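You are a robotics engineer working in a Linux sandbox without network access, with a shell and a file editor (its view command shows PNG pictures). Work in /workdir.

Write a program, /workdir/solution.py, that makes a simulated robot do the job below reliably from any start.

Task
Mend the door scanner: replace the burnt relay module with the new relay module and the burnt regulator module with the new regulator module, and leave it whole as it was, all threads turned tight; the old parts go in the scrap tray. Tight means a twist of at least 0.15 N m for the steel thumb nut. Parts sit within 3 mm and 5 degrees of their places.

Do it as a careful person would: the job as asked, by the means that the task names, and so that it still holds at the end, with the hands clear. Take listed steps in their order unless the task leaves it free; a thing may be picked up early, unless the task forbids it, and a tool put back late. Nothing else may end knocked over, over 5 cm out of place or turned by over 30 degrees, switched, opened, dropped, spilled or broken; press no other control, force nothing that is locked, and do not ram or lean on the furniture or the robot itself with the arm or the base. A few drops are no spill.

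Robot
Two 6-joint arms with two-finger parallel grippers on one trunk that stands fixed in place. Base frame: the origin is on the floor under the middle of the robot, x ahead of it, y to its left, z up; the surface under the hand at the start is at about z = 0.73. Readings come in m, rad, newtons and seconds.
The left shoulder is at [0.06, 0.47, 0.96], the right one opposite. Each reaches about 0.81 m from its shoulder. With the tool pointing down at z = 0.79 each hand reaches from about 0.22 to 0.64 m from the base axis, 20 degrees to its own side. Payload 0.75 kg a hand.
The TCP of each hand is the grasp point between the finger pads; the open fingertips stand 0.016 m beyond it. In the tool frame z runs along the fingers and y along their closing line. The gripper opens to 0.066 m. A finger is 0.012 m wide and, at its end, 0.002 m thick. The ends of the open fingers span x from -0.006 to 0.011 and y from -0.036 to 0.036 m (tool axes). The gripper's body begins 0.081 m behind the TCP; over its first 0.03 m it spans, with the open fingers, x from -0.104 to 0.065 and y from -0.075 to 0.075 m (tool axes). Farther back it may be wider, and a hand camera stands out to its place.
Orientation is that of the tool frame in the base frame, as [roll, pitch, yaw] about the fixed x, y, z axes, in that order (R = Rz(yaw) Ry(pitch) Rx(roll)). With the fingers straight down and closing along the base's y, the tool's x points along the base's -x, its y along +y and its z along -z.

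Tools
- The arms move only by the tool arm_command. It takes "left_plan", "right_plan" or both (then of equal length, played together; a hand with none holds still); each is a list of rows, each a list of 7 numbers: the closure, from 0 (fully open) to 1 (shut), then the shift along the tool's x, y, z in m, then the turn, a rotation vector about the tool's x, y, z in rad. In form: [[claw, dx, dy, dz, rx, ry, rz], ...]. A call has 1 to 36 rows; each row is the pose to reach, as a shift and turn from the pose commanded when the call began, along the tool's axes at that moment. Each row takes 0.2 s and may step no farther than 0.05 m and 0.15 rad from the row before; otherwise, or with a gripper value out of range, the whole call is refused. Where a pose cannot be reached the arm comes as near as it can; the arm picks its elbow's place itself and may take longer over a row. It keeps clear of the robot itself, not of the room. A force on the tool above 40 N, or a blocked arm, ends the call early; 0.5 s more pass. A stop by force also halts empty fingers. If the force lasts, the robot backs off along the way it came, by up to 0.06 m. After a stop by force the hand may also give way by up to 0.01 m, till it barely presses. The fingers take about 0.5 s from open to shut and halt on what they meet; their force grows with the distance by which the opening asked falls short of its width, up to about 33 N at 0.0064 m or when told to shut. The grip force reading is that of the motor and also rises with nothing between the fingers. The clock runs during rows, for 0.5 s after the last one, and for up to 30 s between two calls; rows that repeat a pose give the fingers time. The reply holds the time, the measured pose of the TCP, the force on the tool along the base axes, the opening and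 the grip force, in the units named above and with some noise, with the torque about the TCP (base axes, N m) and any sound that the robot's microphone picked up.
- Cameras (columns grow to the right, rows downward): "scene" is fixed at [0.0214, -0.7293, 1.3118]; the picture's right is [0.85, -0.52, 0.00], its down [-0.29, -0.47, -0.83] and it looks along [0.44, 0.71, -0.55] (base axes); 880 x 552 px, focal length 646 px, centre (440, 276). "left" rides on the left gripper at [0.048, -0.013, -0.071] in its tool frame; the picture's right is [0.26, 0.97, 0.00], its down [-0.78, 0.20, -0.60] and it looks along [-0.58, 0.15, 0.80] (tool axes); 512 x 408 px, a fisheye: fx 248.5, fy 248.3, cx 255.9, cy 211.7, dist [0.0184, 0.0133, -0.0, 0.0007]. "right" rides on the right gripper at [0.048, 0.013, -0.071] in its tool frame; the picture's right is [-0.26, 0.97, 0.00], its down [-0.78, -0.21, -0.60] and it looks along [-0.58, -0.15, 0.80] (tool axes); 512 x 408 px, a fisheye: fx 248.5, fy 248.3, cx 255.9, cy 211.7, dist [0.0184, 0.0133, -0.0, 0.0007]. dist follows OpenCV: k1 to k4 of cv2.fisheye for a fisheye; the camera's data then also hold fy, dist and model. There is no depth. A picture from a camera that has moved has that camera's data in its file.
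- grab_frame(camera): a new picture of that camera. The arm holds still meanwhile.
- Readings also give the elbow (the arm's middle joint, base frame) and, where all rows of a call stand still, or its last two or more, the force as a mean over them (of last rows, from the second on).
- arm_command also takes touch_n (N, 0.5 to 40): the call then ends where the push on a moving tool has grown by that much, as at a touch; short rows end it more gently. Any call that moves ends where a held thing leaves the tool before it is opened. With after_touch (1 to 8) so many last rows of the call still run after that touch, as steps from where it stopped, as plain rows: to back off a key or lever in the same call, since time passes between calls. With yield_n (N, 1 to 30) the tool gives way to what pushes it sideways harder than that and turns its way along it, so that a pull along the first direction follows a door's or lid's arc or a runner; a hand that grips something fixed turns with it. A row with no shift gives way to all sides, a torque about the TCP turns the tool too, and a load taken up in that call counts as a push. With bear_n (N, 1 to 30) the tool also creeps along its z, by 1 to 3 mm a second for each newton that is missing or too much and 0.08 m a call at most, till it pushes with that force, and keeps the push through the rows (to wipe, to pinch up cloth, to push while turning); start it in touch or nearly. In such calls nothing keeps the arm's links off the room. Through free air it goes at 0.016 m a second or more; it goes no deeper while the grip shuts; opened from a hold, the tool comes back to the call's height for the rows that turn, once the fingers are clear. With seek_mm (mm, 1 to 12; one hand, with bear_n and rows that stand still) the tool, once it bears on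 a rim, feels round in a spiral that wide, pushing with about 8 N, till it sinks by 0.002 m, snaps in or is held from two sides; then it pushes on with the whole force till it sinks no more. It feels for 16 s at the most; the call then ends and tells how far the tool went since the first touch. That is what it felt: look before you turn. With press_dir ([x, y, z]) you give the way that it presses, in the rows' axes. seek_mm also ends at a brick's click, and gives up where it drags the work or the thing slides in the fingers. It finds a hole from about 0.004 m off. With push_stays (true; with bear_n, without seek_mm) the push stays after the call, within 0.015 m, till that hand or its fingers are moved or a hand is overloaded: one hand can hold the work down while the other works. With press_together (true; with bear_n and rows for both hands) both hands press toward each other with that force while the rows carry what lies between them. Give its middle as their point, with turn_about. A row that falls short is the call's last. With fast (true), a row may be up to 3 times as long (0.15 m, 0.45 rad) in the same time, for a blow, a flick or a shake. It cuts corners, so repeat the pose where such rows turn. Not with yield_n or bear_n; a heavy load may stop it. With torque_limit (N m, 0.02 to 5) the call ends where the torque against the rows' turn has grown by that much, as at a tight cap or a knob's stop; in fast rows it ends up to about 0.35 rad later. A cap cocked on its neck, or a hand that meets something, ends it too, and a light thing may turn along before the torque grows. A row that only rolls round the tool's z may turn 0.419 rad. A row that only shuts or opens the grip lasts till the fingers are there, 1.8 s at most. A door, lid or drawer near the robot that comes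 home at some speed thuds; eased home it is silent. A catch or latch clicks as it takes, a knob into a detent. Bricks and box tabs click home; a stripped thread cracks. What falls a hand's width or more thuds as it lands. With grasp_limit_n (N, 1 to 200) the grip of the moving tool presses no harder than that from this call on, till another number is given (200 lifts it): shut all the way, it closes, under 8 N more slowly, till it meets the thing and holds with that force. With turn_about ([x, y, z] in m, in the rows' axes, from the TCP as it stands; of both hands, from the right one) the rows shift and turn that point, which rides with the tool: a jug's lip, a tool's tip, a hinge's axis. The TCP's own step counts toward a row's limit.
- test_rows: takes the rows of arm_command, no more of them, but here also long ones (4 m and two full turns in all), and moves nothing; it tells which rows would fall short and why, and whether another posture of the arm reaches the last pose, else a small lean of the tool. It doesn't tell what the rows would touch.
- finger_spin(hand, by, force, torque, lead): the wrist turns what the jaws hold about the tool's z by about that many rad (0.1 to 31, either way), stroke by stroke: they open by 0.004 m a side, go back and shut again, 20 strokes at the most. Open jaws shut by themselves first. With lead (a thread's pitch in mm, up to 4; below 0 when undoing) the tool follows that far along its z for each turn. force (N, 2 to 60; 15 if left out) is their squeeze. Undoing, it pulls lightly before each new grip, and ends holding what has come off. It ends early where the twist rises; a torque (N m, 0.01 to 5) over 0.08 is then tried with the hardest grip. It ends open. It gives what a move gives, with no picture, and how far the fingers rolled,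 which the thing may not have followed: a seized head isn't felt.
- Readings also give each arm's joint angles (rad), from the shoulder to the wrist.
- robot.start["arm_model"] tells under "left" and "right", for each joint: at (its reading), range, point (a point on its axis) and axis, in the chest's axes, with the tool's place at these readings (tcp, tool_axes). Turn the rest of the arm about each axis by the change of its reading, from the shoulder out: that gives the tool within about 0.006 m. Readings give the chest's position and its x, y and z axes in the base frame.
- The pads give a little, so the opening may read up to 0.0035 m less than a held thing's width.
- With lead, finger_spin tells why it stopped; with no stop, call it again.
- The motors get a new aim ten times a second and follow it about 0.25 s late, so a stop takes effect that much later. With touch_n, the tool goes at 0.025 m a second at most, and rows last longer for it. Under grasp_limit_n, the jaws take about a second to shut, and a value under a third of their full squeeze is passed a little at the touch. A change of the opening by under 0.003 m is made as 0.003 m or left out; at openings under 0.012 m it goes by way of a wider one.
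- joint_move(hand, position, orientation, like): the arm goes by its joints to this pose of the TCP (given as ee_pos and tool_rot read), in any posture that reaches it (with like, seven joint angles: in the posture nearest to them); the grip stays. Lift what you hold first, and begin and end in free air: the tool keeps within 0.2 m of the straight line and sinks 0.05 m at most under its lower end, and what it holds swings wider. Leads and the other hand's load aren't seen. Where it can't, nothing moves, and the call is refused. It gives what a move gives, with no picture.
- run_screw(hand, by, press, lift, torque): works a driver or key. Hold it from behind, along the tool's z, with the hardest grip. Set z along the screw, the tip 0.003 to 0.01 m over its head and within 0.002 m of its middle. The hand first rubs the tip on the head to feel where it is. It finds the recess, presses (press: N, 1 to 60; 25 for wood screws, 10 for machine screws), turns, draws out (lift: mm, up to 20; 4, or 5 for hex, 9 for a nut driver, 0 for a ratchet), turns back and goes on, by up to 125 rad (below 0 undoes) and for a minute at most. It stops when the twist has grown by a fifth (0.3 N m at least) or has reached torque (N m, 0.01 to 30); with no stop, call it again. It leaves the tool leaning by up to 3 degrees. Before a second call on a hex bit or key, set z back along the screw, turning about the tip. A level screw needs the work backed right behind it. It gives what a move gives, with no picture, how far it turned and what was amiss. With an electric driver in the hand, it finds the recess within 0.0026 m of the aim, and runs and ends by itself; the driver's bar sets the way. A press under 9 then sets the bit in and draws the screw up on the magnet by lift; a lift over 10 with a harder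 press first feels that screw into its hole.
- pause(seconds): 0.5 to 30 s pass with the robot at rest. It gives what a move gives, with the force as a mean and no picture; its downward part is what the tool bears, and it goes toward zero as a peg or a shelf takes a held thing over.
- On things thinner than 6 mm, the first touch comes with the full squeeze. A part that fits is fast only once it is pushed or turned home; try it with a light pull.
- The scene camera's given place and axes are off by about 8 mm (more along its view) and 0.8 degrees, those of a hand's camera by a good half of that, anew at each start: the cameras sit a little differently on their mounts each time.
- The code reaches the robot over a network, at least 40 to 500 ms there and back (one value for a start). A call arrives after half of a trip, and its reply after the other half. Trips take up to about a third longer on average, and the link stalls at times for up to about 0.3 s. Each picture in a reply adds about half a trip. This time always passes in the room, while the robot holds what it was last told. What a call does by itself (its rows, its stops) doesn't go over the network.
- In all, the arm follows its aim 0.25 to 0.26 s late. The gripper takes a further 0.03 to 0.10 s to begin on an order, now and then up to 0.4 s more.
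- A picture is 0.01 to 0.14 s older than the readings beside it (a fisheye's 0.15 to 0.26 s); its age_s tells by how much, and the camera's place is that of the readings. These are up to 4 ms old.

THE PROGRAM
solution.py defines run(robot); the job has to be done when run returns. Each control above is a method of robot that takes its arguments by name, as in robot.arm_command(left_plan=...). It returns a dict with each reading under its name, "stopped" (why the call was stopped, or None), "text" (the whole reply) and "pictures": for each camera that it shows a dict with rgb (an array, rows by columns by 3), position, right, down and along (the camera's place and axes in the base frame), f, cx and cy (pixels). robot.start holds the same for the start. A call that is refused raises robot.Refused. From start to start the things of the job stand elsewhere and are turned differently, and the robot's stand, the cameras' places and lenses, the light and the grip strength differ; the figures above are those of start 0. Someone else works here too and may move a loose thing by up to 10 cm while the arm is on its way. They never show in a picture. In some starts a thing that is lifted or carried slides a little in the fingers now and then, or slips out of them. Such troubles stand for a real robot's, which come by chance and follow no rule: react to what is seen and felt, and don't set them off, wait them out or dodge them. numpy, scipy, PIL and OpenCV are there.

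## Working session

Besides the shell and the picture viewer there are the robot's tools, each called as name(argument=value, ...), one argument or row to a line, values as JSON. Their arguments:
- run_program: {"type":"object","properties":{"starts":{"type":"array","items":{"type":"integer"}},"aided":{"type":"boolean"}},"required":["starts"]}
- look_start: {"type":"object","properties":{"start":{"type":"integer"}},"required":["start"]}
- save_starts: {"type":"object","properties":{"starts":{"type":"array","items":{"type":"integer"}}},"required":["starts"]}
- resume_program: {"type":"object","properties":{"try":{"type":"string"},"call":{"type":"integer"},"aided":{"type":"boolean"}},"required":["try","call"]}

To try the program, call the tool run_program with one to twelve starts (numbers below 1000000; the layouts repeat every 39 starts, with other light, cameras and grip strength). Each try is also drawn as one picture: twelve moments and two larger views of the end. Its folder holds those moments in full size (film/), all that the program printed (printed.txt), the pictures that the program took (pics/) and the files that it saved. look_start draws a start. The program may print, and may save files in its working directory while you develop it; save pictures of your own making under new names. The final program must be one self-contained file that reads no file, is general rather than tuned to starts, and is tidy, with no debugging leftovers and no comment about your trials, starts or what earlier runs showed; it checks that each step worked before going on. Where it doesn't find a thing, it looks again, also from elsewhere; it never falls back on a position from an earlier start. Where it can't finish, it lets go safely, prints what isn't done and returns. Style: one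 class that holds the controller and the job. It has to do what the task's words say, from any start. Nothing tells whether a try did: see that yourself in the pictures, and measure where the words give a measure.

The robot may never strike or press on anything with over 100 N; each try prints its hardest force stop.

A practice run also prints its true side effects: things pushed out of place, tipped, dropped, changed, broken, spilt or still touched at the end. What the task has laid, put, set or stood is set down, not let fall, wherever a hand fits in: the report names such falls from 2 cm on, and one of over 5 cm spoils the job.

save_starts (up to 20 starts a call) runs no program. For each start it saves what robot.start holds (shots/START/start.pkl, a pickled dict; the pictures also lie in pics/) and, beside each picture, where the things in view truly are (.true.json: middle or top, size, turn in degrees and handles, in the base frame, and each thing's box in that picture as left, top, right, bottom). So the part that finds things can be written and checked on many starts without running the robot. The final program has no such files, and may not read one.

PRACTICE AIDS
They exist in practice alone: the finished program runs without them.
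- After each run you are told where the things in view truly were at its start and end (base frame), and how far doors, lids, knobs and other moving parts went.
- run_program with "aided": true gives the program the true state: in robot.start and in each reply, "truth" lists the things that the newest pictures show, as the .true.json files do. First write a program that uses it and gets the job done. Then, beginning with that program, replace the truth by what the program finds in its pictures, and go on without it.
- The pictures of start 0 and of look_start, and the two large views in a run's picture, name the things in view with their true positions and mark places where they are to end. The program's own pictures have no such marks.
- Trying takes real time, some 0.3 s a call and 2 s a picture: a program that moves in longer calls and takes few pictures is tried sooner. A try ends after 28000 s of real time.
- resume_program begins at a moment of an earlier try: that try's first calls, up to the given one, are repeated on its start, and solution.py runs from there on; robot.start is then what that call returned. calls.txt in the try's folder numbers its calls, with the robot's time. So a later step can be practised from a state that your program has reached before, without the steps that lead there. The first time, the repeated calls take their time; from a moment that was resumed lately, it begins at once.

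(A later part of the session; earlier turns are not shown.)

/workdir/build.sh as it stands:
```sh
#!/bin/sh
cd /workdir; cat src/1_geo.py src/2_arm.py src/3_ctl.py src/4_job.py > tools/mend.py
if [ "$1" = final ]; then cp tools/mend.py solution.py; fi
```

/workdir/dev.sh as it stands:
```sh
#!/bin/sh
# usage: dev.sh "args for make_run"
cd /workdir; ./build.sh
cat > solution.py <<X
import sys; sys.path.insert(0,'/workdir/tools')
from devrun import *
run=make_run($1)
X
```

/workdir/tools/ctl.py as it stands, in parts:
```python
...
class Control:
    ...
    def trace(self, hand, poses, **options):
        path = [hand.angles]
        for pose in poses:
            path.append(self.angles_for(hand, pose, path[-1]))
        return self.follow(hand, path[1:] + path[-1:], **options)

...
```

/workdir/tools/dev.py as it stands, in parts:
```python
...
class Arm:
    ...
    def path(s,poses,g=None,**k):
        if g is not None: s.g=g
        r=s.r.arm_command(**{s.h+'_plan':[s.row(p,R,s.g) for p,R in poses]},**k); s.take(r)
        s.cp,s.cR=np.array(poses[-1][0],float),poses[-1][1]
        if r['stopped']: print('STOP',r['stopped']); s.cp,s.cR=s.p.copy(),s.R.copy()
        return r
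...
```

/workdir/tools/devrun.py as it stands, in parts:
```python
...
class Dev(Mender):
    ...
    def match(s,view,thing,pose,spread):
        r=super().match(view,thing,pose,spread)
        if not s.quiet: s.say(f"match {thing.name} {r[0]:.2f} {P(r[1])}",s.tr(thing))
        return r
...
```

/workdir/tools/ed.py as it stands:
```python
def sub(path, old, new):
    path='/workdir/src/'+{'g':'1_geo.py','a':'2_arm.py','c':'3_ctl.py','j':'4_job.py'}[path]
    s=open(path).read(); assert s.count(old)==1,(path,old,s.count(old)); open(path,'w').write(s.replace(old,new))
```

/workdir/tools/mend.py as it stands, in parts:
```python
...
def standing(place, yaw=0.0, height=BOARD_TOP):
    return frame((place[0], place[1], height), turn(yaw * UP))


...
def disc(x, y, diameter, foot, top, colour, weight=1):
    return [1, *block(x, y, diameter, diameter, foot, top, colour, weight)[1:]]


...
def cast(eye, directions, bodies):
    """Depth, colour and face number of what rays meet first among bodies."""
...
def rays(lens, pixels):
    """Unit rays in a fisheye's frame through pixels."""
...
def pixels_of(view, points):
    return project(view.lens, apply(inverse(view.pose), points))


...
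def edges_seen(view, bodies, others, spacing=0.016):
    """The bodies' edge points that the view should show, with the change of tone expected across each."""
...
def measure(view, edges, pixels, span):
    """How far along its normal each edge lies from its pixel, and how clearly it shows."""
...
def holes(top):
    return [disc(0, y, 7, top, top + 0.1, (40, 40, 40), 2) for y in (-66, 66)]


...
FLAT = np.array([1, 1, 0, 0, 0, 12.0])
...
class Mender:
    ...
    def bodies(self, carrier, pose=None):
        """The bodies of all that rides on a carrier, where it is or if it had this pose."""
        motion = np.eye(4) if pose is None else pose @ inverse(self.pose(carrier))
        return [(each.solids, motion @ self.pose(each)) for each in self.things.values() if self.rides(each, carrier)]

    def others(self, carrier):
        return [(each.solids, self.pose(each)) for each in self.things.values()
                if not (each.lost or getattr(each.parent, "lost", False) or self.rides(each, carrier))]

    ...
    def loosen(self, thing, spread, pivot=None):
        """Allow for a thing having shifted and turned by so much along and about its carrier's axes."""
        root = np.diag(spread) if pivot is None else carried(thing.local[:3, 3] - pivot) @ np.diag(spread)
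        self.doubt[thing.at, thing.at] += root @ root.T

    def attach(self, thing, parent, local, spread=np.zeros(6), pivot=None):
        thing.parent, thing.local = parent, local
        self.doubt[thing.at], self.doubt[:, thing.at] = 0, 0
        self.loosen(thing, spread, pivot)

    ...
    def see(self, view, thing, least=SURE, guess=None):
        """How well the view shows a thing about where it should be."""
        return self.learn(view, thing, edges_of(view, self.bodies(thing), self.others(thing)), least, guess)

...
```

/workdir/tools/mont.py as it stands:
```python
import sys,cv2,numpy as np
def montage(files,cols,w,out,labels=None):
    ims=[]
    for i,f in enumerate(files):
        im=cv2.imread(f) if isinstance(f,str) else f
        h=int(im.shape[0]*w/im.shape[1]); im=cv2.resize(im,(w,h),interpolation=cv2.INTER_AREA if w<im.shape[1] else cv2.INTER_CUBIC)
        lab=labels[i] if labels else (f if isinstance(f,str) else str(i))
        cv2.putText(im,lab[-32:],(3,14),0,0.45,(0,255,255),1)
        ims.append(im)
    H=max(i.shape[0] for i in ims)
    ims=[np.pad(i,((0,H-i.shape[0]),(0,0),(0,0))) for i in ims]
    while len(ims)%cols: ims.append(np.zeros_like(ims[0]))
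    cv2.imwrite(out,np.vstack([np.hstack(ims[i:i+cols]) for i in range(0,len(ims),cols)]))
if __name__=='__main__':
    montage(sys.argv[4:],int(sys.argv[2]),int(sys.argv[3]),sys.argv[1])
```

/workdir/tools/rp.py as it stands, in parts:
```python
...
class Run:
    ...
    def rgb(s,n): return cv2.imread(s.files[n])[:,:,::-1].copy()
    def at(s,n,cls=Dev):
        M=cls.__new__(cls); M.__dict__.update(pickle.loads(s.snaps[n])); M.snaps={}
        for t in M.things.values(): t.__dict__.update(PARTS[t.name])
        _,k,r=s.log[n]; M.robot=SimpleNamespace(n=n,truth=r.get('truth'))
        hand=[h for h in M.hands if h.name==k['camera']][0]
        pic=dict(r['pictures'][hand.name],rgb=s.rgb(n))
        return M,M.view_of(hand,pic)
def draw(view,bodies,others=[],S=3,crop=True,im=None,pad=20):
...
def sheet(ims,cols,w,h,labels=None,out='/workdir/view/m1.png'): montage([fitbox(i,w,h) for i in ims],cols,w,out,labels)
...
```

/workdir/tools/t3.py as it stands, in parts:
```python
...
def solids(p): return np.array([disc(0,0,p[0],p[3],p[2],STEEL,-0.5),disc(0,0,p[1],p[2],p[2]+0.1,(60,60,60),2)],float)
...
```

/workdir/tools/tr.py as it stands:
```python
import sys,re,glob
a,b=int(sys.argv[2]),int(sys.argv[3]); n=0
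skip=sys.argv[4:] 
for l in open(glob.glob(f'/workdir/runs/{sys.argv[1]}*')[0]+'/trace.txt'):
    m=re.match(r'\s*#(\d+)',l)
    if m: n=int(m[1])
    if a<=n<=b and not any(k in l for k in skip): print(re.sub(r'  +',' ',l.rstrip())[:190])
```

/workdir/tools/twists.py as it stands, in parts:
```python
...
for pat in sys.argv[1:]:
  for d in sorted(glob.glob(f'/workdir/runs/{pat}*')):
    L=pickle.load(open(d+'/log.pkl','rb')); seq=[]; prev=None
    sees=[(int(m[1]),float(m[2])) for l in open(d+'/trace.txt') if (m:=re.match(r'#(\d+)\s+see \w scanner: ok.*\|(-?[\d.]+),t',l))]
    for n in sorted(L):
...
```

```bash
cd /workdir && ./py tools/tr.py 048_start80 385 500 settle TEST | cut -c1-210
```

```text
#388 pick burnt relay
#391 see r scanner: ok 0.63 d[-0.8 0.9 0.5][0.1 0.1 0.1] (370.3,-2.6,0.0|-0.5,t0) err[-5.7 0.4 0.5] dyaw 1.5 tilt 0
#393 see r scanner: ok 0.62 d[ 0.1 -0.1 0.3][-0. 0.1 0. ] (370.5,-2.7,0.0|-0.5,t0) err[-5.5 0.3 0.5] dyaw 1.5 tilt 0
#400 grip r 0 () -> 14.3
 #402 HEARD pop
#404 match scanner 0.51 (370.1,-3.0,0.3|-0.6,t1) err[-4.5 0.3 0.5] dyaw 1.5 tilt 0
#404 set_down right burnt relay (331.3,-383.0,4.0|1.1,t0)
#408 see r burnt relay: ok 0.41 d[-0. -1.5 0.2][-0.2 0. 0.1] (333.2,-380.2,88.5|1.2,t1) err[ 2.9 -0.4 0.4] dyaw 1.2 tilt 1
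#411 release right burnt relay None (331.1,-381.9,4.0|0.5,t0)
#413 grip r 32 () -> 32.3
#417 ===== STEP 10 plug_in ['new relay'] t=685
#420 lose clamp
#420 look_over right [ 270. -139. 760.] 0.17 0
#422 guesses clamp 3.4s 0.77(270.7,-139.6,44.8|-144.0,t173) 0.60(271.7,-89.8,39.2|44.2,t178) 0.55(269.8,-152.3,0.4|0.2,t2) 0.52(268.4,-151.9,2.2|0.1,t1)
#422 inspect clamp (270.7,-139.6,44.8|-144.0,t173)
#422 look_over right [ 272. -143. 768.] 0.123 -0.37
#424 look_over right [ 272. -143. 768.] 0.123 2.03
#426 guesses clamp 5.5s 0.82(271.7,-141.1,43.0|-127.4,t175) 0.72(270.9,-140.0,-2.1|0.5,t4) 0.68(270.4,-140.4,-0.7|0.3,t2) 0.63(282.4,-142.1,-3.4|0.2,t23)
#426 trial 0.79 0.31 r0.80 r0.77 misfit 1.1 (270.0,-139.4,45.1|-148.0,t173)
#426 trial 0.59 0.44 r0.82 r0.81 misfit 2.8 (271.6,-140.8,-0.9|0.0,t4)
#426 trial 0.60 0.45 r0.82 r0.81 misfit 2.6 (271.5,-140.8,-0.8|0.1,t4)
#426 trial 0.46 0.41 r0.82 r0.80 misfit 6.9 (279.3,-142.4,-3.3|0.3,t18)
#426 guesses clamp 5.2s 0.64(267.0,-145.0,48.4|-68.0,t176) 0.61(277.5,-138.3,-5.6|-0.4,t16) 0.59(268.7,-140.0,-8.0|-0.1,t6) 0.58(267.3,-139.9,-7.3|0.0,t7)
#426 trial 0.50 0.49 r0.77 r0.78 misfit 15.1 (264.3,-145.5,55.8|16.2,t170)
#426 trial 0.48 0.35 r0.81 r0.78 misfit 9.3 (278.0,-138.3,-4.4|-0.2,t16)
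#426 trial 0.41 0.45 r0.79 r0.78 misfit 14.7 (268.8,-140.6,-8.2|0.2,t5)
#426 trial 0.40 0.45 r0.80 r0.78 misfit 14.7 (267.6,-140.4,-7.8|0.3,t7)
#426 inspected clamp True (270.0,-139.4,45.1|-148.0,t173) None err[-1.3 -3.7 6.8] dyaw -147.0 tilt 0
#426 put_aside clamp
#449 plan clamp 94 goals 0.5s right w12 o32 grasp[ 4.2 -66. 11.8] at(265.1,-206.3,41.0|-168.1,t125) goal(475.5,-294.0,5.9|-45.0,t78) hand(437.6,-349.4,4.3|135.0,t134)
#449 pick clamp
#453 see r clamp: NO 0.13 d[-0.7 -0.3 0.2][-0.6 -0.1 0.1] (270.0,-139.4,45.1|-148.0,t173) err[-1.3 -3.7 6.8] dyaw -147.0 tilt 0
#453 see r clamp: NO 0.15 d[-2.2 3.8 -0.5][-1. 0. 0.3] (270.0,-139.4,45.1|-148.0,t173) err[-1.3 -3.7 6.8] dyaw -147.0 tilt 0
#453 lose clamp
Trouble: the clamp isn't where it was
#453 free_hands
#454 grip r 32 () -> 32.0
#462 look_over right [ 271. -142. 768.] 0.17 0
#464 guesses clamp 3.5s 0.79(270.3,-139.2,45.3|-112.5,t171) 0.79(271.4,-140.1,44.7|-126.4,t173) 0.54(270.5,-152.5,-0.5|0.1,t1) 0.49(274.2,-90.1,39.5|162.4,t179)
#464 inspect clamp (270.3,-139.2,45.3|-112.5,t171)
#464 look_over right [ 273. -142. 769.] 0.125 -1.878
#466 see r right: NO 0.58 d[-0. 0. -0.][-0. -0. 0.] (272.2,-143.3,122.5|77.9,t180)
#466 look_over right [ 273. -142. 769.] 0.125 0.522
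#468 guesses clamp 5.1s 0.59(265.0,-144.1,42.9|125.1,t179) 0.58(273.4,-139.7,59.3|27.9,t171) 0.57(267.8,-141.4,-4.1|-0.1,t1) 0.53(288.0,-142.5,43.6|-0.8,t140)
#468 trial 0.53 0.02 r0.63 r0.32 misfit 4.5 (265.6,-144.3,44.1|54.3,t178)
#468 trial 0.59 0.74 r0.57 r0.81 misfit 21.8 (274.1,-140.3,61.7|5.6,t172)
#468 trial 0.56 0.53 r0.71 r0.83 misfit 0.2 (269.1,-140.7,0.2|0.1,t1)
#468 trial 0.58 0.47 r0.55 r0.77 misfit 19.1 (286.1,-139.9,57.3|3.9,t150)
#468 guesses clamp 5.3s 0.70(268.8,-132.9,48.1|-124.2,t161) 0.70(269.6,-140.6,0.6|0.9,t3) 0.67(273.6,-141.9,47.0|170.3,t172) 0.64(285.5,-141.4,56.7|-3.5,t153)
#468 trial 0.52 0.31 r0.51 r0.80 misfit 22.9 (264.0,-136.4,63.1|-6.6,t170)
#468 trial 0.56 0.49 r0.71 r0.83 misfit 0.2 (269.3,-140.7,0.3|0.2,t1)
#468 trial 0.63 0.15 r0.34 r0.79 misfit 1.9 (273.4,-143.0,47.7|172.4,t171)
#468 trial 0.57 0.61 r0.56 r0.78 misfit 19.9 (281.4,-140.2,59.3|2.8,t159)
#468 inspected clamp True (269.1,-140.7,0.2|0.1,t1) None err[-2.6 -2.6 0.7] dyaw 1.1 tilt 0
#471 plan new relay 1 goals 0.1s left w16 o36 grasp[ 2. 0. 13.] at(271.9,2.1,13.0|-87.9,t180) goal(370.7,25.3,10.0|-0.5,t0) hand(372.7,25.3,23.0|180.0,t180)
#471 look_over left [370. -3. 741.] 0.13 0
#474 see l scanner: ok 0.79 d[ 0.2 -0.9 0.3][-0. 0. -0.2] (370.7,-3.4,0.0|-0.7,t0) err[-4.3 -0.4 0.5] dyaw 1.3 tilt 0
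#474 pick new relay
#476 see l new relay: ok 0.93 d[-0.1 0. 0.4][-0. 0. -0.2] (269.9,2.1,0.0|-0.7,t0) err[-5.1 -1.9 -0.1] dyaw 1.3 tilt 0
#478 see l new relay: ok 0.93 d[-0.2 0.3 0.4][-0. 0. 0.] (269.8,2.3,0.0|-0.6,t0) err[-5.2 -1.7 -0.1] dyaw 1.4 tilt 0
#485 grip l 0 () -> 14.3
#485 wiggle_in left new relay
#488 see l new relay: ok 0.9 d[-0.1 -0.4 0.5][0. 0.1 0.2] (370.2,24.6,74.7|-0.7,t0) err[-4.8 -0.4 0.6] dyaw 1.3 tilt 0
#488 see l scanner: ok 0.78 d[ 0.1 -0.3 0.2][ 0. 0. -0.] (370.8,-3.7,0.0|-0.7,t0) err[-4.2 -0.7 0.5] dyaw 1.3 tilt 0
#490 see l new relay: ok 0.92 d[-0. 0.3 0.4][ 0.1 0.1 -0. ] (371.1,24.8,24.4|-0.6,t0) err[-5.9 -0.3 0.3] dyaw 1.4 tilt 0
#490 see l scanner: ok 0.75 d[-0.6 0.3 0.2][ 0. -0. 0.1] (370.3,-3.5,0.0|-0.6,t0) err[-4.7 -0.5 0.5] dyaw 1.4 tilt 0
#500 see l new relay: ok 0.93 d[-0. 0.1 0.3][-0.2 0.1 -0. ] (370.4,24.9,13.1|-0.7,t0) err[-5.6 -0.1 1. ] dyaw 1.3 tilt 0
#500 see l scanner: ok 0.63 d[0.1 0.1 0.2][ 0. -0.1 0. ] (370.3,-3.4,0.0|-0.6,t0) err[-4.7 -0.4 0.5] dyaw 1.4 tilt 0
```

```bash
cd /workdir && cat > /tmp/v.py <<'E'
from rp import *
R=Run('048_start80'); ims=[]
for n in (420,424,426,466):
    M,v=R.at(n); th=M.things['clamp']
    pose=standing((0.2695,-0.1405),0.002)
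    M.attach(th,None,pose,0.003*FLAT+0.002); th.lost=False; M.see(v,th,0.1)
    ims.append(draw(v,M.bodies(th),M.others(th),pad=30))
sheet(ims,2,760,560)
E
./py /tmp/v.py
```

```text
#420 see r clamp: ok 0.23 d[-0.5 -0.9 -0. ][-0.  -0.   0.4] (269.0,-141.3,-0.0|0.5,t0) err[-3.  -3.3  0.5] dyaw 1.5 tilt 0
```

View /workdir/view/m1.png

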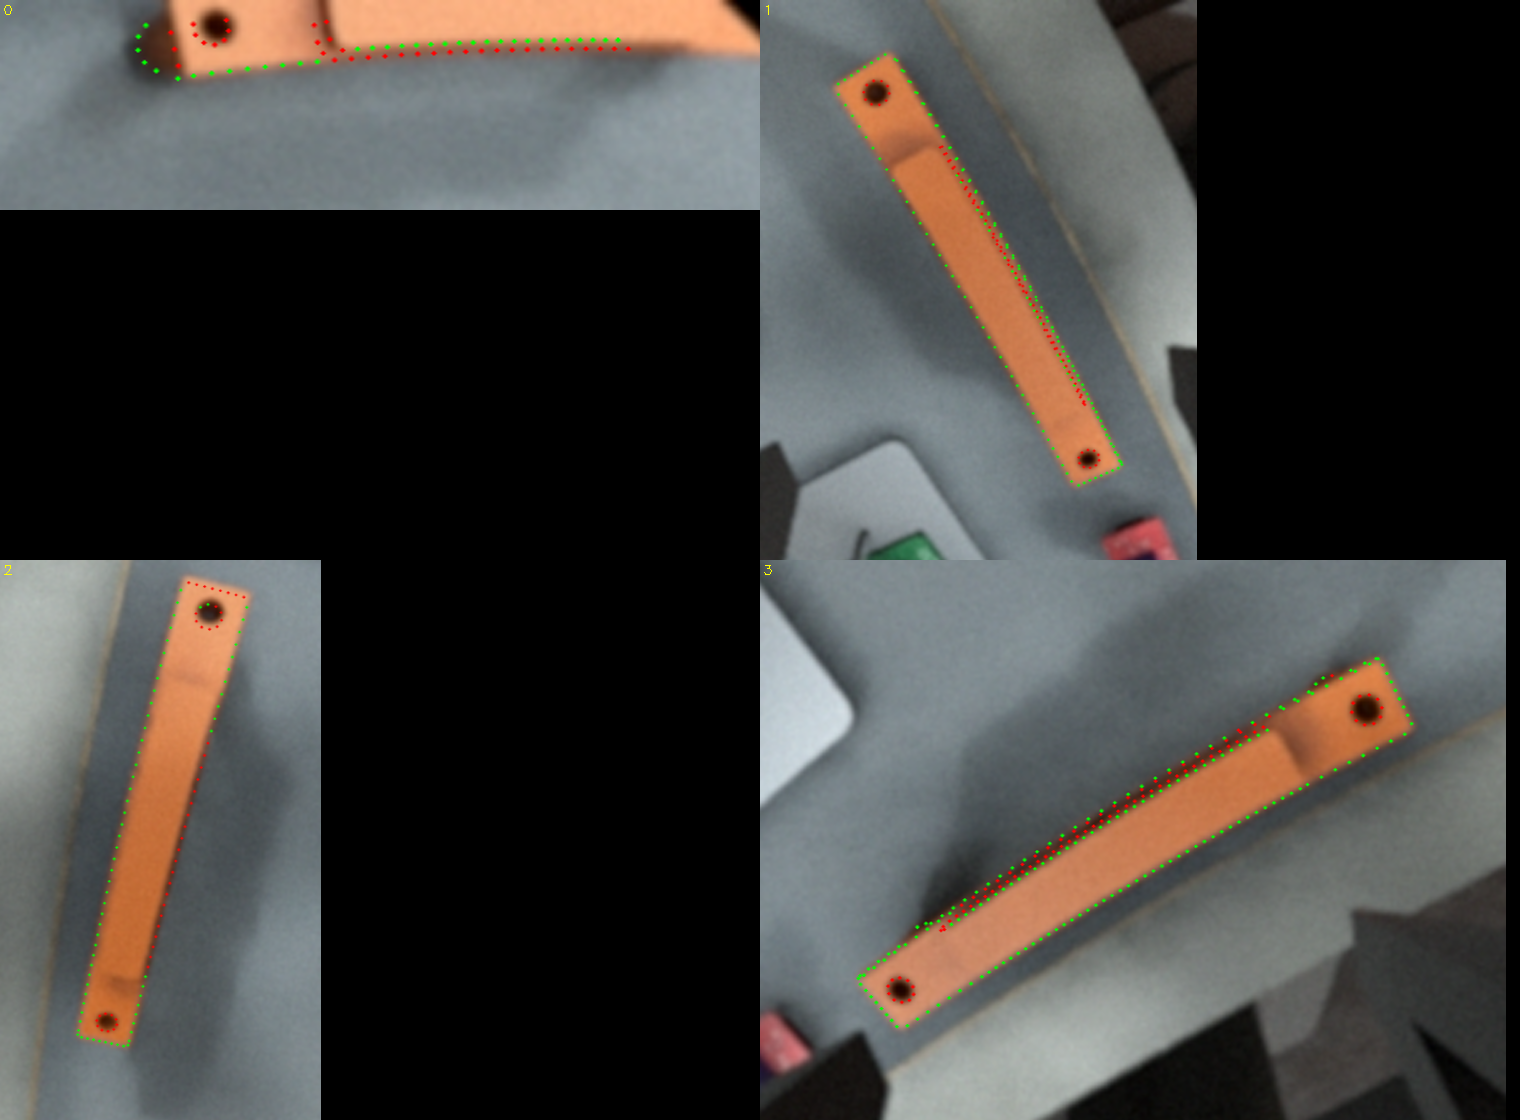

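```bash
cd /workdir && cat > tools/persolid.py <<'E'
"""per solid: share of edges found, and the colours seen on both sides"""
from rp import *
import collections
name=sys.argv[1]; acc=collections.defaultdict(list); shares=[]
for pat in sys.argv[2:]:
  for d in sorted(glob.glob(f'/workdir/runs/{pat}*')):
    R=Run(os.path.basename(d))
    for l in open(d+'/trace.txt'):
        m=re.match(r'#(\d+)\s+see \w '+name+': ok',l)
        if not m or int(m[1]) not in R.files: continue
        M,v=R.at(int(m[1])); M.say=lambda *a:None; th=M.things[name]
        if th.lost: continue
        M.loosen(th,0.001*FLAT); sh=M.see(v,th,0.2)
        if not sh: continue
        shares.append(sh)
        b=M.bodies(th); e=edges_seen(v,b,M.others(th)); px=pixels_of(v,e.points); off,cl=measure(v,e,px,2)
        depth,col,face=cast(v.pose[:3,3],rays(v.lens,np.array(list(product(range(0,512,2),range(0,408,2))),float))@v.pose[:3,:3].T,b+M.others(th))
        F=face.reshape(256,204).T; rgb=v.rgb[::2,::2]; cle=v.clear[::2,::2]>0
        for o in np.unique(e.owners):
            if o>=1000: continue
            k=e.owners==o; mask=cv2.erode(((F==o+2)).astype(np.uint8),np.ones((3,3)))>0; mask&=cle
            side=cv2.erode(((F==o)|(F==o+1)).astype(np.uint8),np.ones((3,3)))>0; side&=cle
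            acc[o//3].append([e.weights[k].sum()/e.weights.sum(),(cl[k]*(abs(off[k])<1)*e.weights[k]).sum()/e.weights[k].sum(),*(np.median(rgb[mask],0) if mask.any() else [np.nan]*3),*(np.median(rgb[side],0) if side.any() else [np.nan]*3)])
print(name,len(shares),'share pct 0/10/50',np.round(np.percentile(shares,[0,10,50])*100))
import warnings; warnings.simplefilter('ignore')
for o in sorted(acc):
    a=np.nanmedian(acc[o],0); print(o,np.round(th.solids[o,1:7]*1e3),th.solids[o,7:],f"n{len(acc[o])} weight {a[0]:.2f} found {a[1]:.2f} top",np.round(a[2:5]),'side',np.round(a[5:8]))
E
for n in clamp "coil board" cover; do ./py tools/persolid.py "$n" 048_start7[1-6]; done
```

```text
clamp 54 share pct 0/10/50 [41. 66. 76.]
0 [ 0.  0. 31.  9. 74.  2.] [220. 110.  30.   1.] n54 weight 0.58 found 0.90 top [236. 140.  79.] side [nan nan nan]
1 [ 0.  0. 36.  8. 45.  3.] [220.  110.   30.    0.5] n51 weight 0.03 found 0.51 top [185.  94.  39.] side [nan nan nan]
4 [  0. -66.  33.   4.   4.   0.] [40. 40. 40.  2.] n54 weight 0.20 found 0.34 top [72. 32.  9.] side [nan nan nan]
5 [ 0. 66. 33.  4.  4.  0.] [40. 40. 40.  2.] n47 weight 0.18 found 0.83 top [46. 17.  8.] side [nan nan nan]
coil board 53 share pct 0/10/50 [61. 67. 80.]
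0 [ 0.  0.  8. 22. 76.  1.] [ 35.  60. 160.   1.] n53 weight 0.56 found 0.89 top [ 71.  80. 122.] side [nan nan nan]
1 [ 0.  0. 12.  7. 12.  3.] [175. 175. 160.   1.] n53 weight 0.24 found 0.70 top [137. 137. 129.] side [32. 32. 39.]
4 [  0. -66.   9.   4.   4.   0.] [40. 40. 40.  2.] n53 weight 0.13 found 0.90 top [52. 52. 53.] side [nan nan nan]
5 [ 0. 66.  9.  4.  4.  0.] [40. 40. 40.  2.] n32 weight 0.12 found 0.61 top [26. 24. 24.] side [nan nan nan]
cover 51 share pct 0/10/50 [75. 83. 91.]
0 [ 0.  0. 27. 29. 85. 27.] [215. 215. 205.   1.] n51 weight 0.36 found 0.84 top [221. 222. 211.] side [nan nan nan]
1 [ 0.  0. 54. 22. 45.  0.] [ 35.  60. 100.   1.] n51 weight 0.54 found 0.99 top [38. 54. 73.] side [nan nan nan]
3 [  0. -66.  54.   4.   4.   0.] [40. 40. 40.  2.] n51 weight 0.07 found 0.92 top [31. 28. 22.] side [nan nan nan]
4 [ 0. 66. 54.  4.  4.  0.] [40. 40. 40.  2.] n32 weight 0.07 found 0.87 top [18. 11.  6.] side [nan nan nan]
```

```bash
cd /workdir && for n in "left nut" "burnt relay" "burnt regulator" "new relay" "new regulator" "scrap tray"; do ./py tools/persolid.py "$n" 048_start7[1-8] 046_start6[0-5]; done;  ./py tools/persolid.py scanner 048_start7[1-3]
```

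```text
left nut 110 share pct 0/10/50 [59. 77. 87.]
0 [ 0.  0.  9. 12. 12.  5.] [150.  150.  155.   -0.5] n110 weight 0.44 found 0.77 top [107. 102. 100.] side [97. 98. 93.]
1 [0. 0. 2. 6. 6. 2.] [150.  150.  155.   -0.3] n4 weight 0.07 found 0.69 top [nan nan nan] side [84. 83. 78.]
2 [ 0.  0. 14.  3.  3.  0.] [60. 60. 60.  2.] n110 weight 0.56 found 1.00 top [38. 39. 40.] side [nan nan nan]
burnt relay 14 share pct 0/10/50 [42. 52. 57.]
0 [ 0.  0.  9. 13. 24.  1.] [100.   75.   72.    0.3] n14 weight 0.99 found 0.58 top [150. 134. 129.] side [nan nan nan]
1 [ 2.  0. 17.  8. 10.  7.] [60.  58.  58.   0.3] n13 weight 0.01 found 1.00 top [108. 106. 107.] side [23. 23. 20.]
burnt regulator 14 share pct 0/10/50 [43. 51. 66.]
0 [ 0.  0.  9. 12. 21.  1.] [85.  75.  55.   0.3] n14 weight 0.81 found 0.69 top [117. 113. 112.] side [nan nan nan]
1 [ 2.  3. 17.  8.  9.  7.] [35.  35.  35.  -0.1] n14 weight 0.13 found 0.85 top [41. 40. 37.] side [nan nan nan]
2 [  3. -13.  15.   4.   4.   5.] [60.  58.  58.   0.1] n13 weight 0.09 found 0.26 top [52. 50. 46.] side [nan nan nan]
new relay 94 share pct 0/10/50 [48. 87. 93.]
0 [ 0.  0.  9. 13. 24.  1.] [170.  30.  35.   1.] n94 weight 0.66 found 0.94 top [152.  38.  42.] side [nan nan nan]
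1 [ 2.  0. 17.  8. 10.  7.] [ 45.  75. 190.   1.] n94 weight 0.34 found 0.92 top [ 41.  74. 148.] side [ 67.  62. 130.]
new regulator 70 share pct 0/10/50 [47. 73. 86.]
0 [ 0.  0.  9. 12. 21.  1.] [200. 165.  40.   1.] n70 weight 0.73 found 0.90 top [123.  96.  38.] side [nan nan nan]
1 [ 2.  3. 17.  8.  9.  7.] [150.  150.  155.   -0.3] n70 weight 0.15 found 0.89 top [83. 86. 87.] side [84. 72. 46.]
2 [  3. -13.  15.   4.   4.   5.] [ 70.   70.  130.    0.5] n70 weight 0.11 found 0.90 top [39. 37. 54.] side [52. 44. 47.]
3 [ 0. 16.  4.  8.  3.  4.] [25. 25. 25.  1.] n14 weight 0.08 found 0.22 top [nan nan nan] side [nan nan nan]
scrap tray 36 share pct 0/10/50 [58. 62. 68.]
0 [ 0.  0.  2. 47. 72.  2.] [190.   45.   45.    0.3] n36 weight 0.05 found 0.13 top [157.  76.  68.] side [nan nan nan]
1 [-48.   0.  14.   2.  75.  14.] [190.  45.  45.   1.] n36 weight 0.27 found 0.85 top [77. 75. 73.] side [nan nan nan]
2 [48.  0. 14.  2. 75. 14.] [190.  45.  45.   1.] n22 weight 0.32 found 0.77 top [nan nan nan] side [174.  48.  40.]
3 [  0. -74.  14.  50.   2.  14.] [190.  45.  45.   1.] n22 weight 0.21 found 0.81 top [nan nan nan] side [192.  58.  48.]
4 [ 0. 74. 14. 50.  2. 14.] [190.  45.  45.   1.] n22 weight 0.14 found 0.46 top [nan nan nan] side [78. 18. 13.]
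scanner 285 share pct 0/10/50 [47. 67. 82.]
0 [ 0.  0.  3. 38. 98.  3.] [160. 170. 190.   1.] n260 weight 0.04 found 0.92 top [166. 169. 171.] side [nan nan nan]
1 [ 0.  0.  8. 23. 57.  2.] [ 20. 100.  60.   1.] n72 weight 0.36 found 0.83 top [ 75. 104.  80.] side [nan nan nan]
2 [  0. -66.  38.   3.   3.  32.] [150.  150.  155.   -0.3] n85 weight 0.04 found 0.58 top [189. 186. 181.] side [132. 130. 126.]
3 [ 0. 66. 38.  3.  3. 32.] [150.  150.  155.   -0.3] n70 weight 0.03 found 0.62 top [250. 255. 254.] side [127. 117. 110.]
4 [ 0. 46. 14.  6.  5.  4.] [45. 45. 48.  1.] n15 weight 0.06 found 0.19 top [27. 28. 25.] side [nan nan nan]
5 [ 0. 10. 14.  8.  5.  4.] [45. 45. 48.  1.] n20 weight 0.03 found 0.28 top [25. 21. 13.] side [10. 13.  7.]
6 [  0. -14.  14.  10.   5.   4.] [45. 45. 48.  1.] n37 weight 0.01 found 0.19 top [28. 21. 14.] side [19. 23. 18.]
7 [  0. -44.  14.   5.   5.   4.] [45. 45. 48.  1.] n11 weight 0.04 found 0.33 top [26. 23. 17.] side [nan nan nan]
```

```bash
cd /workdir && cat tools/reinsp.py; cat > /tmp/e1.py <<'E'
from ed import sub
sub('a','''def holes(top):
    return [disc(0, y, 7, top, top + 0.1, (40, 40, 40), 2) for y in (-66, 66)]''','''def holes(colour, *levels):
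    return [disc(0, y, 7, z, z + 0.1, colour, 2) for z in levels for y in (-66, 66)]''')
sub('a',"+ holes(33),","+ holes((60, 25, 9), 33, -0.1),")
sub('a',"+ holes(9) + holes(-0.1),","+ holes((40, 40, 40), 9, -0.1),")
sub('a',"+ holes(54),","+ holes((40, 40, 40), 54),")
E
./py /tmp/e1.py; ./build.sh; ./py tools/persolid.py clamp 048_start7[1-6]
```

```text
"""re-run logged inspections offline, keep every trial's measures"""
from rp import *
import re
def corr(view,bodies,others):
    corners = pixels_of(view, np.array(list(product(*zip(*bounds(bodies))))))
    pixels = np.array(list(product(*np.linspace(corners.min(0), corners.max(0), 30).T)))
    pixels = pixels[sample(view.clear, pixels[None])[0] > 0]
    if len(pixels) < 200: return 0,0,0
    d=rays(view.lens, pixels) @ view.pose[:3, :3].T
    e,w,s=(unit((t - t.mean(0)).ravel()) for t in (tone(cast(view.pose[:3,3],d,bodies+others)[1]),tone(cast(view.pose[:3,3],d,others)[1]).astype(float), sample(view.tones, pixels[None])[0]))
    return e@s, w@s, e@w
jobs=[]
for d in sorted(glob.glob('/workdir/runs/03[5-8]*')+glob.glob('/workdir/runs/04[013]*')):
    L=open(d+'/trace.txt').read().split('\n'); k=collections.Counter() if 0 else {}
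    for i,l in enumerate(L):
        m=re.search(r'#(\d+) +inspect (.*) \(([-\d.]+),([-\d.]+),',l)
        if m:
            e=next((x for x in L[i:] if 'inspected' in x),None); lo=[x for x in L[i+1:i+12] if 'look_over' in x][:2]
            if not e or len(lo)<2: continue
            n1,n2=int(lo[1][1:].split()[0]),int(e[1:].split()[0]); ok='True' in e
            key=(m[2],ok); k[key]=k.get(key,0)+1
            if k[key]<=(9 if ok else 4): jobs.append((os.path.basename(d),m[2],n1,n2,[float(x) for x in re.search(r'\[(.*)\]',lo[0])[1].split()],ok))
part=int(sys.argv[1]); print(len(jobs)); out=[]; R=None
for rn,name,n1,n2,place,ok in jobs[part::2]:
    if R is None or not R.dir.endswith(rn): R=Run(rn)
    if n1 not in R.snaps or n2 not in R.snaps: continue
    M,v2=R.at(n2,Mender); M.see_fingers(v2); _,v1=R.at(n1,Mender); v1.hand=v2.hand; v1.pose=camera_at(v1,v1.hand.errors)
    t=M.things[name]; views=[v1,v2]; before=M.beliefs(); trials=[]
    truth=[x for n in (n1,n2) for x in R.log[n][2].get('truth',[]) if TRUE[name] in x['name'] and 'centre' in x]
    if name.endswith('nut'):
        o=M.things['left nut' if name=='right nut' else 'right nut']; truth=[x for x in truth if o.lost or np.linalg.norm(middle_of(M.bodies(o))-x['centre'])>0.012]
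    for view,other in (views,views[::-1]):
        for _,g in M.guesses(view,t,np.array(place)*1e-3,0.015,RESTS)[:4]:
            M.attach(t,None,g,ANYHOW); sc=[M.see(view,t,0.2,np.eye(4)),M.see(other,t,0.2)]
            c=apply(M.pose(t),np.mean(bounds([(t.solids,np.eye(4))]),0)); tr=min(truth,key=lambda x:np.linalg.norm(c-x['centre']),default=None)
            trials.append(dict(share=sc,corr=[corr(v,M.bodies(t),M.others(t)) for v in views],misfit=M.misfit(t,M.pose(t)),pose=M.pose(t),err=np.linalg.norm(c-tr['centre']) if tr else 1,dt=abs(np.degrees(tilt_of(M.pose(t)))-tr['tilt']) if tr else 99))
            M.believe(*before)
    out.append((rn,name,n2,ok,trials)); pickle.dump(out,open(f'/tmp/insp{part}.pkl','wb'))
clamp 54 share pct 0/10/50 [61. 69. 78.]
0 [ 0.  0. 31.  9. 74.  2.] [220. 110.  30.   1.] n54 weight 0.58 found 0.88 top [236. 140.  79.] side [nan nan nan]
1 [ 0.  0. 36.  8. 45.  3.] [220.  110.   30.    0.5] n51 weight 0.03 found 0.52 top [186.  94.  39.] side [nan nan nan]
4 [  0. -66.  33.   4.   4.   0.] [60. 25.  9.  2.] n54 weight 0.20 found 0.51 top [72. 33.  9.] side [nan nan nan]
5 [ 0. 66. 33.  4.  4.  0.] [60. 25.  9.  2.] n46 weight 0.18 found 0.78 top [45. 17.  8.] side [nan nan nan]
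```

```bash
cd /workdir && cat > /tmp/v.py <<'E'
from rp import *
np.set_printoptions(precision=2)
R=Run('048_start80'); ims=[]
for n in (424,426,466):
    M,v=R.at(n); th=M.things['clamp']
    pose=standing((0.2695,-0.1405),0.002)
    M.attach(th,None,pose,0.003*FLAT+0.002); th.lost=False; print(M.see(v,th,0.1))
    b=M.bodies(th); e=edges_seen(v,b,M.others(th)); px=pixels_of(v,e.points); off,cl=measure(v,e,px,2)
    for o in (12,15):
        k=e.owners==o; c=px[k].mean(0); sg=np.sign(((px[k]-c)*e.normals[k]).sum(1)); print(o,'r',np.linalg.norm(px[k]-c,axis=1).mean().round(1),'off',off[k]*sg,'cl',cl[k])
        x,y=c.astype(int); ims.append(cv2.resize(v.rgb[y-14:y+15,x-14:x+15,::-1].astype(np.uint8),None,fx=12,fy=12,interpolation=cv2.INTER_NEAREST))
        for p in px[k]: cv2.circle(ims[-1],tuple(((p-[x-14,y-14]+0.5)*12).astype(int)),2,(255,255,255),-1)
sheet(ims,3,348,348)
E
./py /tmp/v.py
```

```text
0.8980118951994754
12 r 4.9 off [-0.28 -0.28 -0.37 -0.53 -0.56 -0.59 -0.58 -0.4  -0.27 -0.29] cl [0.93 0.77 0.69 0.81 0.94 0.89 0.98 0.9  0.93 0.98]
15 r 3.8 off [-0.3  -0.58 -0.79 -0.9  -1.2  -1.26 -0.93 -0.9  -0.65 -0.34] cl [0.8  0.99 0.92 0.78 0.88 0.86 0.8  0.95 1.   0.86]
0.7828677667809886
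12 r 3.8 off [-0.32 -0.57 -0.51 -0.55 -0.51 -0.62 -0.48 -0.56 -0.54 -0.55] cl [0.66 0.52 0.51 0.42 0.38 0.4  0.5  0.62 0.73 0.65]
15 r 5.1 off [-0.34 -0.36 -0.44 -0.5  -0.61 -0.36 -0.3  -0.32 -0.4  -0.42] cl [0.84 0.8  0.82 0.98 1.   1.   1.   1.   1.   1.  ]
0.8428165556421078
12 r 4.7 off [-0.28 -0.19 -0.38 -0.54 -0.61 -0.64 -0.58 -0.79 -0.58 -0.35] cl [0.73 0.79 1.   0.92 0.86 0.83 0.7  0.86 0.66 0.75]
15 r 3.9 off [-0.7  -0.56 -0.56 -0.48 -0.7  -0.66 -0.85 -0.89 -0.83 -0.7 ] cl [0.76 0.69 0.81 0.67 0.8  0.68 0.69 0.67 0.69 0.7 ]
```

View /workdir/view/m1.png

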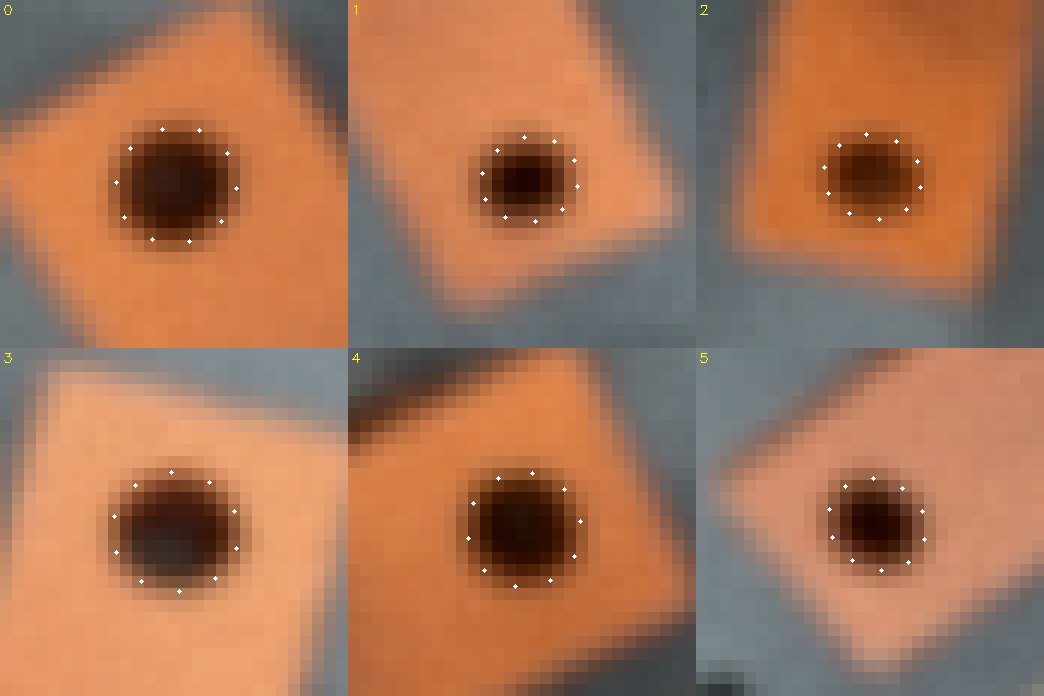

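```bash
cd /workdir && cat > /tmp/e1.py <<'E'
from ed import sub
sub('a','''disc(0, y, 7, z, z + 0.1, colour, 2)''','''disc(0, y, 6.5, z, z + 0.1, colour, 2)''')
E
./py /tmp/e1.py; ./build.sh; for n in clamp "coil board" cover; do ./py tools/persolid.py "$n" 048_start7[1-6]; done; ./dev.sh ""
```

```text
clamp 54 share pct 0/10/50 [53. 62. 78.]
0 [ 0.  0. 31.  9. 74.  2.] [220. 110.  30.   1.] n54 weight 0.58 found 0.89 top [236. 140.  80.] side [nan nan nan]
1 [ 0.  0. 36.  8. 45.  3.] [220.  110.   30.    0.5] n51 weight 0.03 found 0.52 top [186.  94.  39.] side [nan nan nan]
4 [  0. -66.  33.   3.   3.   0.] [60. 25.  9.  2.] n54 weight 0.20 found 0.55 top [73. 33.  8.] side [nan nan nan]
5 [ 0. 66. 33.  3.  3.  0.] [60. 25.  9.  2.] n45 weight 0.18 found 0.66 top [41. 16.  8.] side [nan nan nan]
coil board 53 share pct 0/10/50 [61. 67. 80.]
0 [ 0.  0.  8. 22. 76.  1.] [ 35.  60. 160.   1.] n53 weight 0.56 found 0.89 top [ 71.  80. 122.] side [nan nan nan]
1 [ 0.  0. 12.  7. 12.  3.] [175. 175. 160.   1.] n53 weight 0.23 found 0.70 top [137. 137. 129.] side [32. 32. 38.]
4 [  0. -66.   9.   3.   3.   0.] [40. 40. 40.  2.] n53 weight 0.13 found 0.85 top [63. 60. 57.] side [nan nan nan]
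5 [ 0. 66.  9.  3.  3.  0.] [40. 40. 40.  2.] n32 weight 0.13 found 0.70 top [26. 24. 23.] side [nan nan nan]
cover 51 share pct 0/10/50 [69. 82. 91.]
0 [ 0.  0. 27. 29. 85. 27.] [215. 215. 205.   1.] n51 weight 0.36 found 0.84 top [221. 222. 211.] side [nan nan nan]
1 [ 0.  0. 54. 22. 45.  0.] [ 35.  60. 100.   1.] n51 weight 0.54 found 0.99 top [38. 54. 73.] side [nan nan nan]
3 [  0. -66.  54.   3.   3.   0.] [40. 40. 40.  2.] n51 weight 0.07 found 0.98 top [32. 30. 23.] side [nan nan nan]
4 [ 0. 66. 54.  3.  3.  0.] [40. 40. 40.  2.] n32 weight 0.07 found 1.00 top [14. 10.  6.] side [nan nan nan]
```

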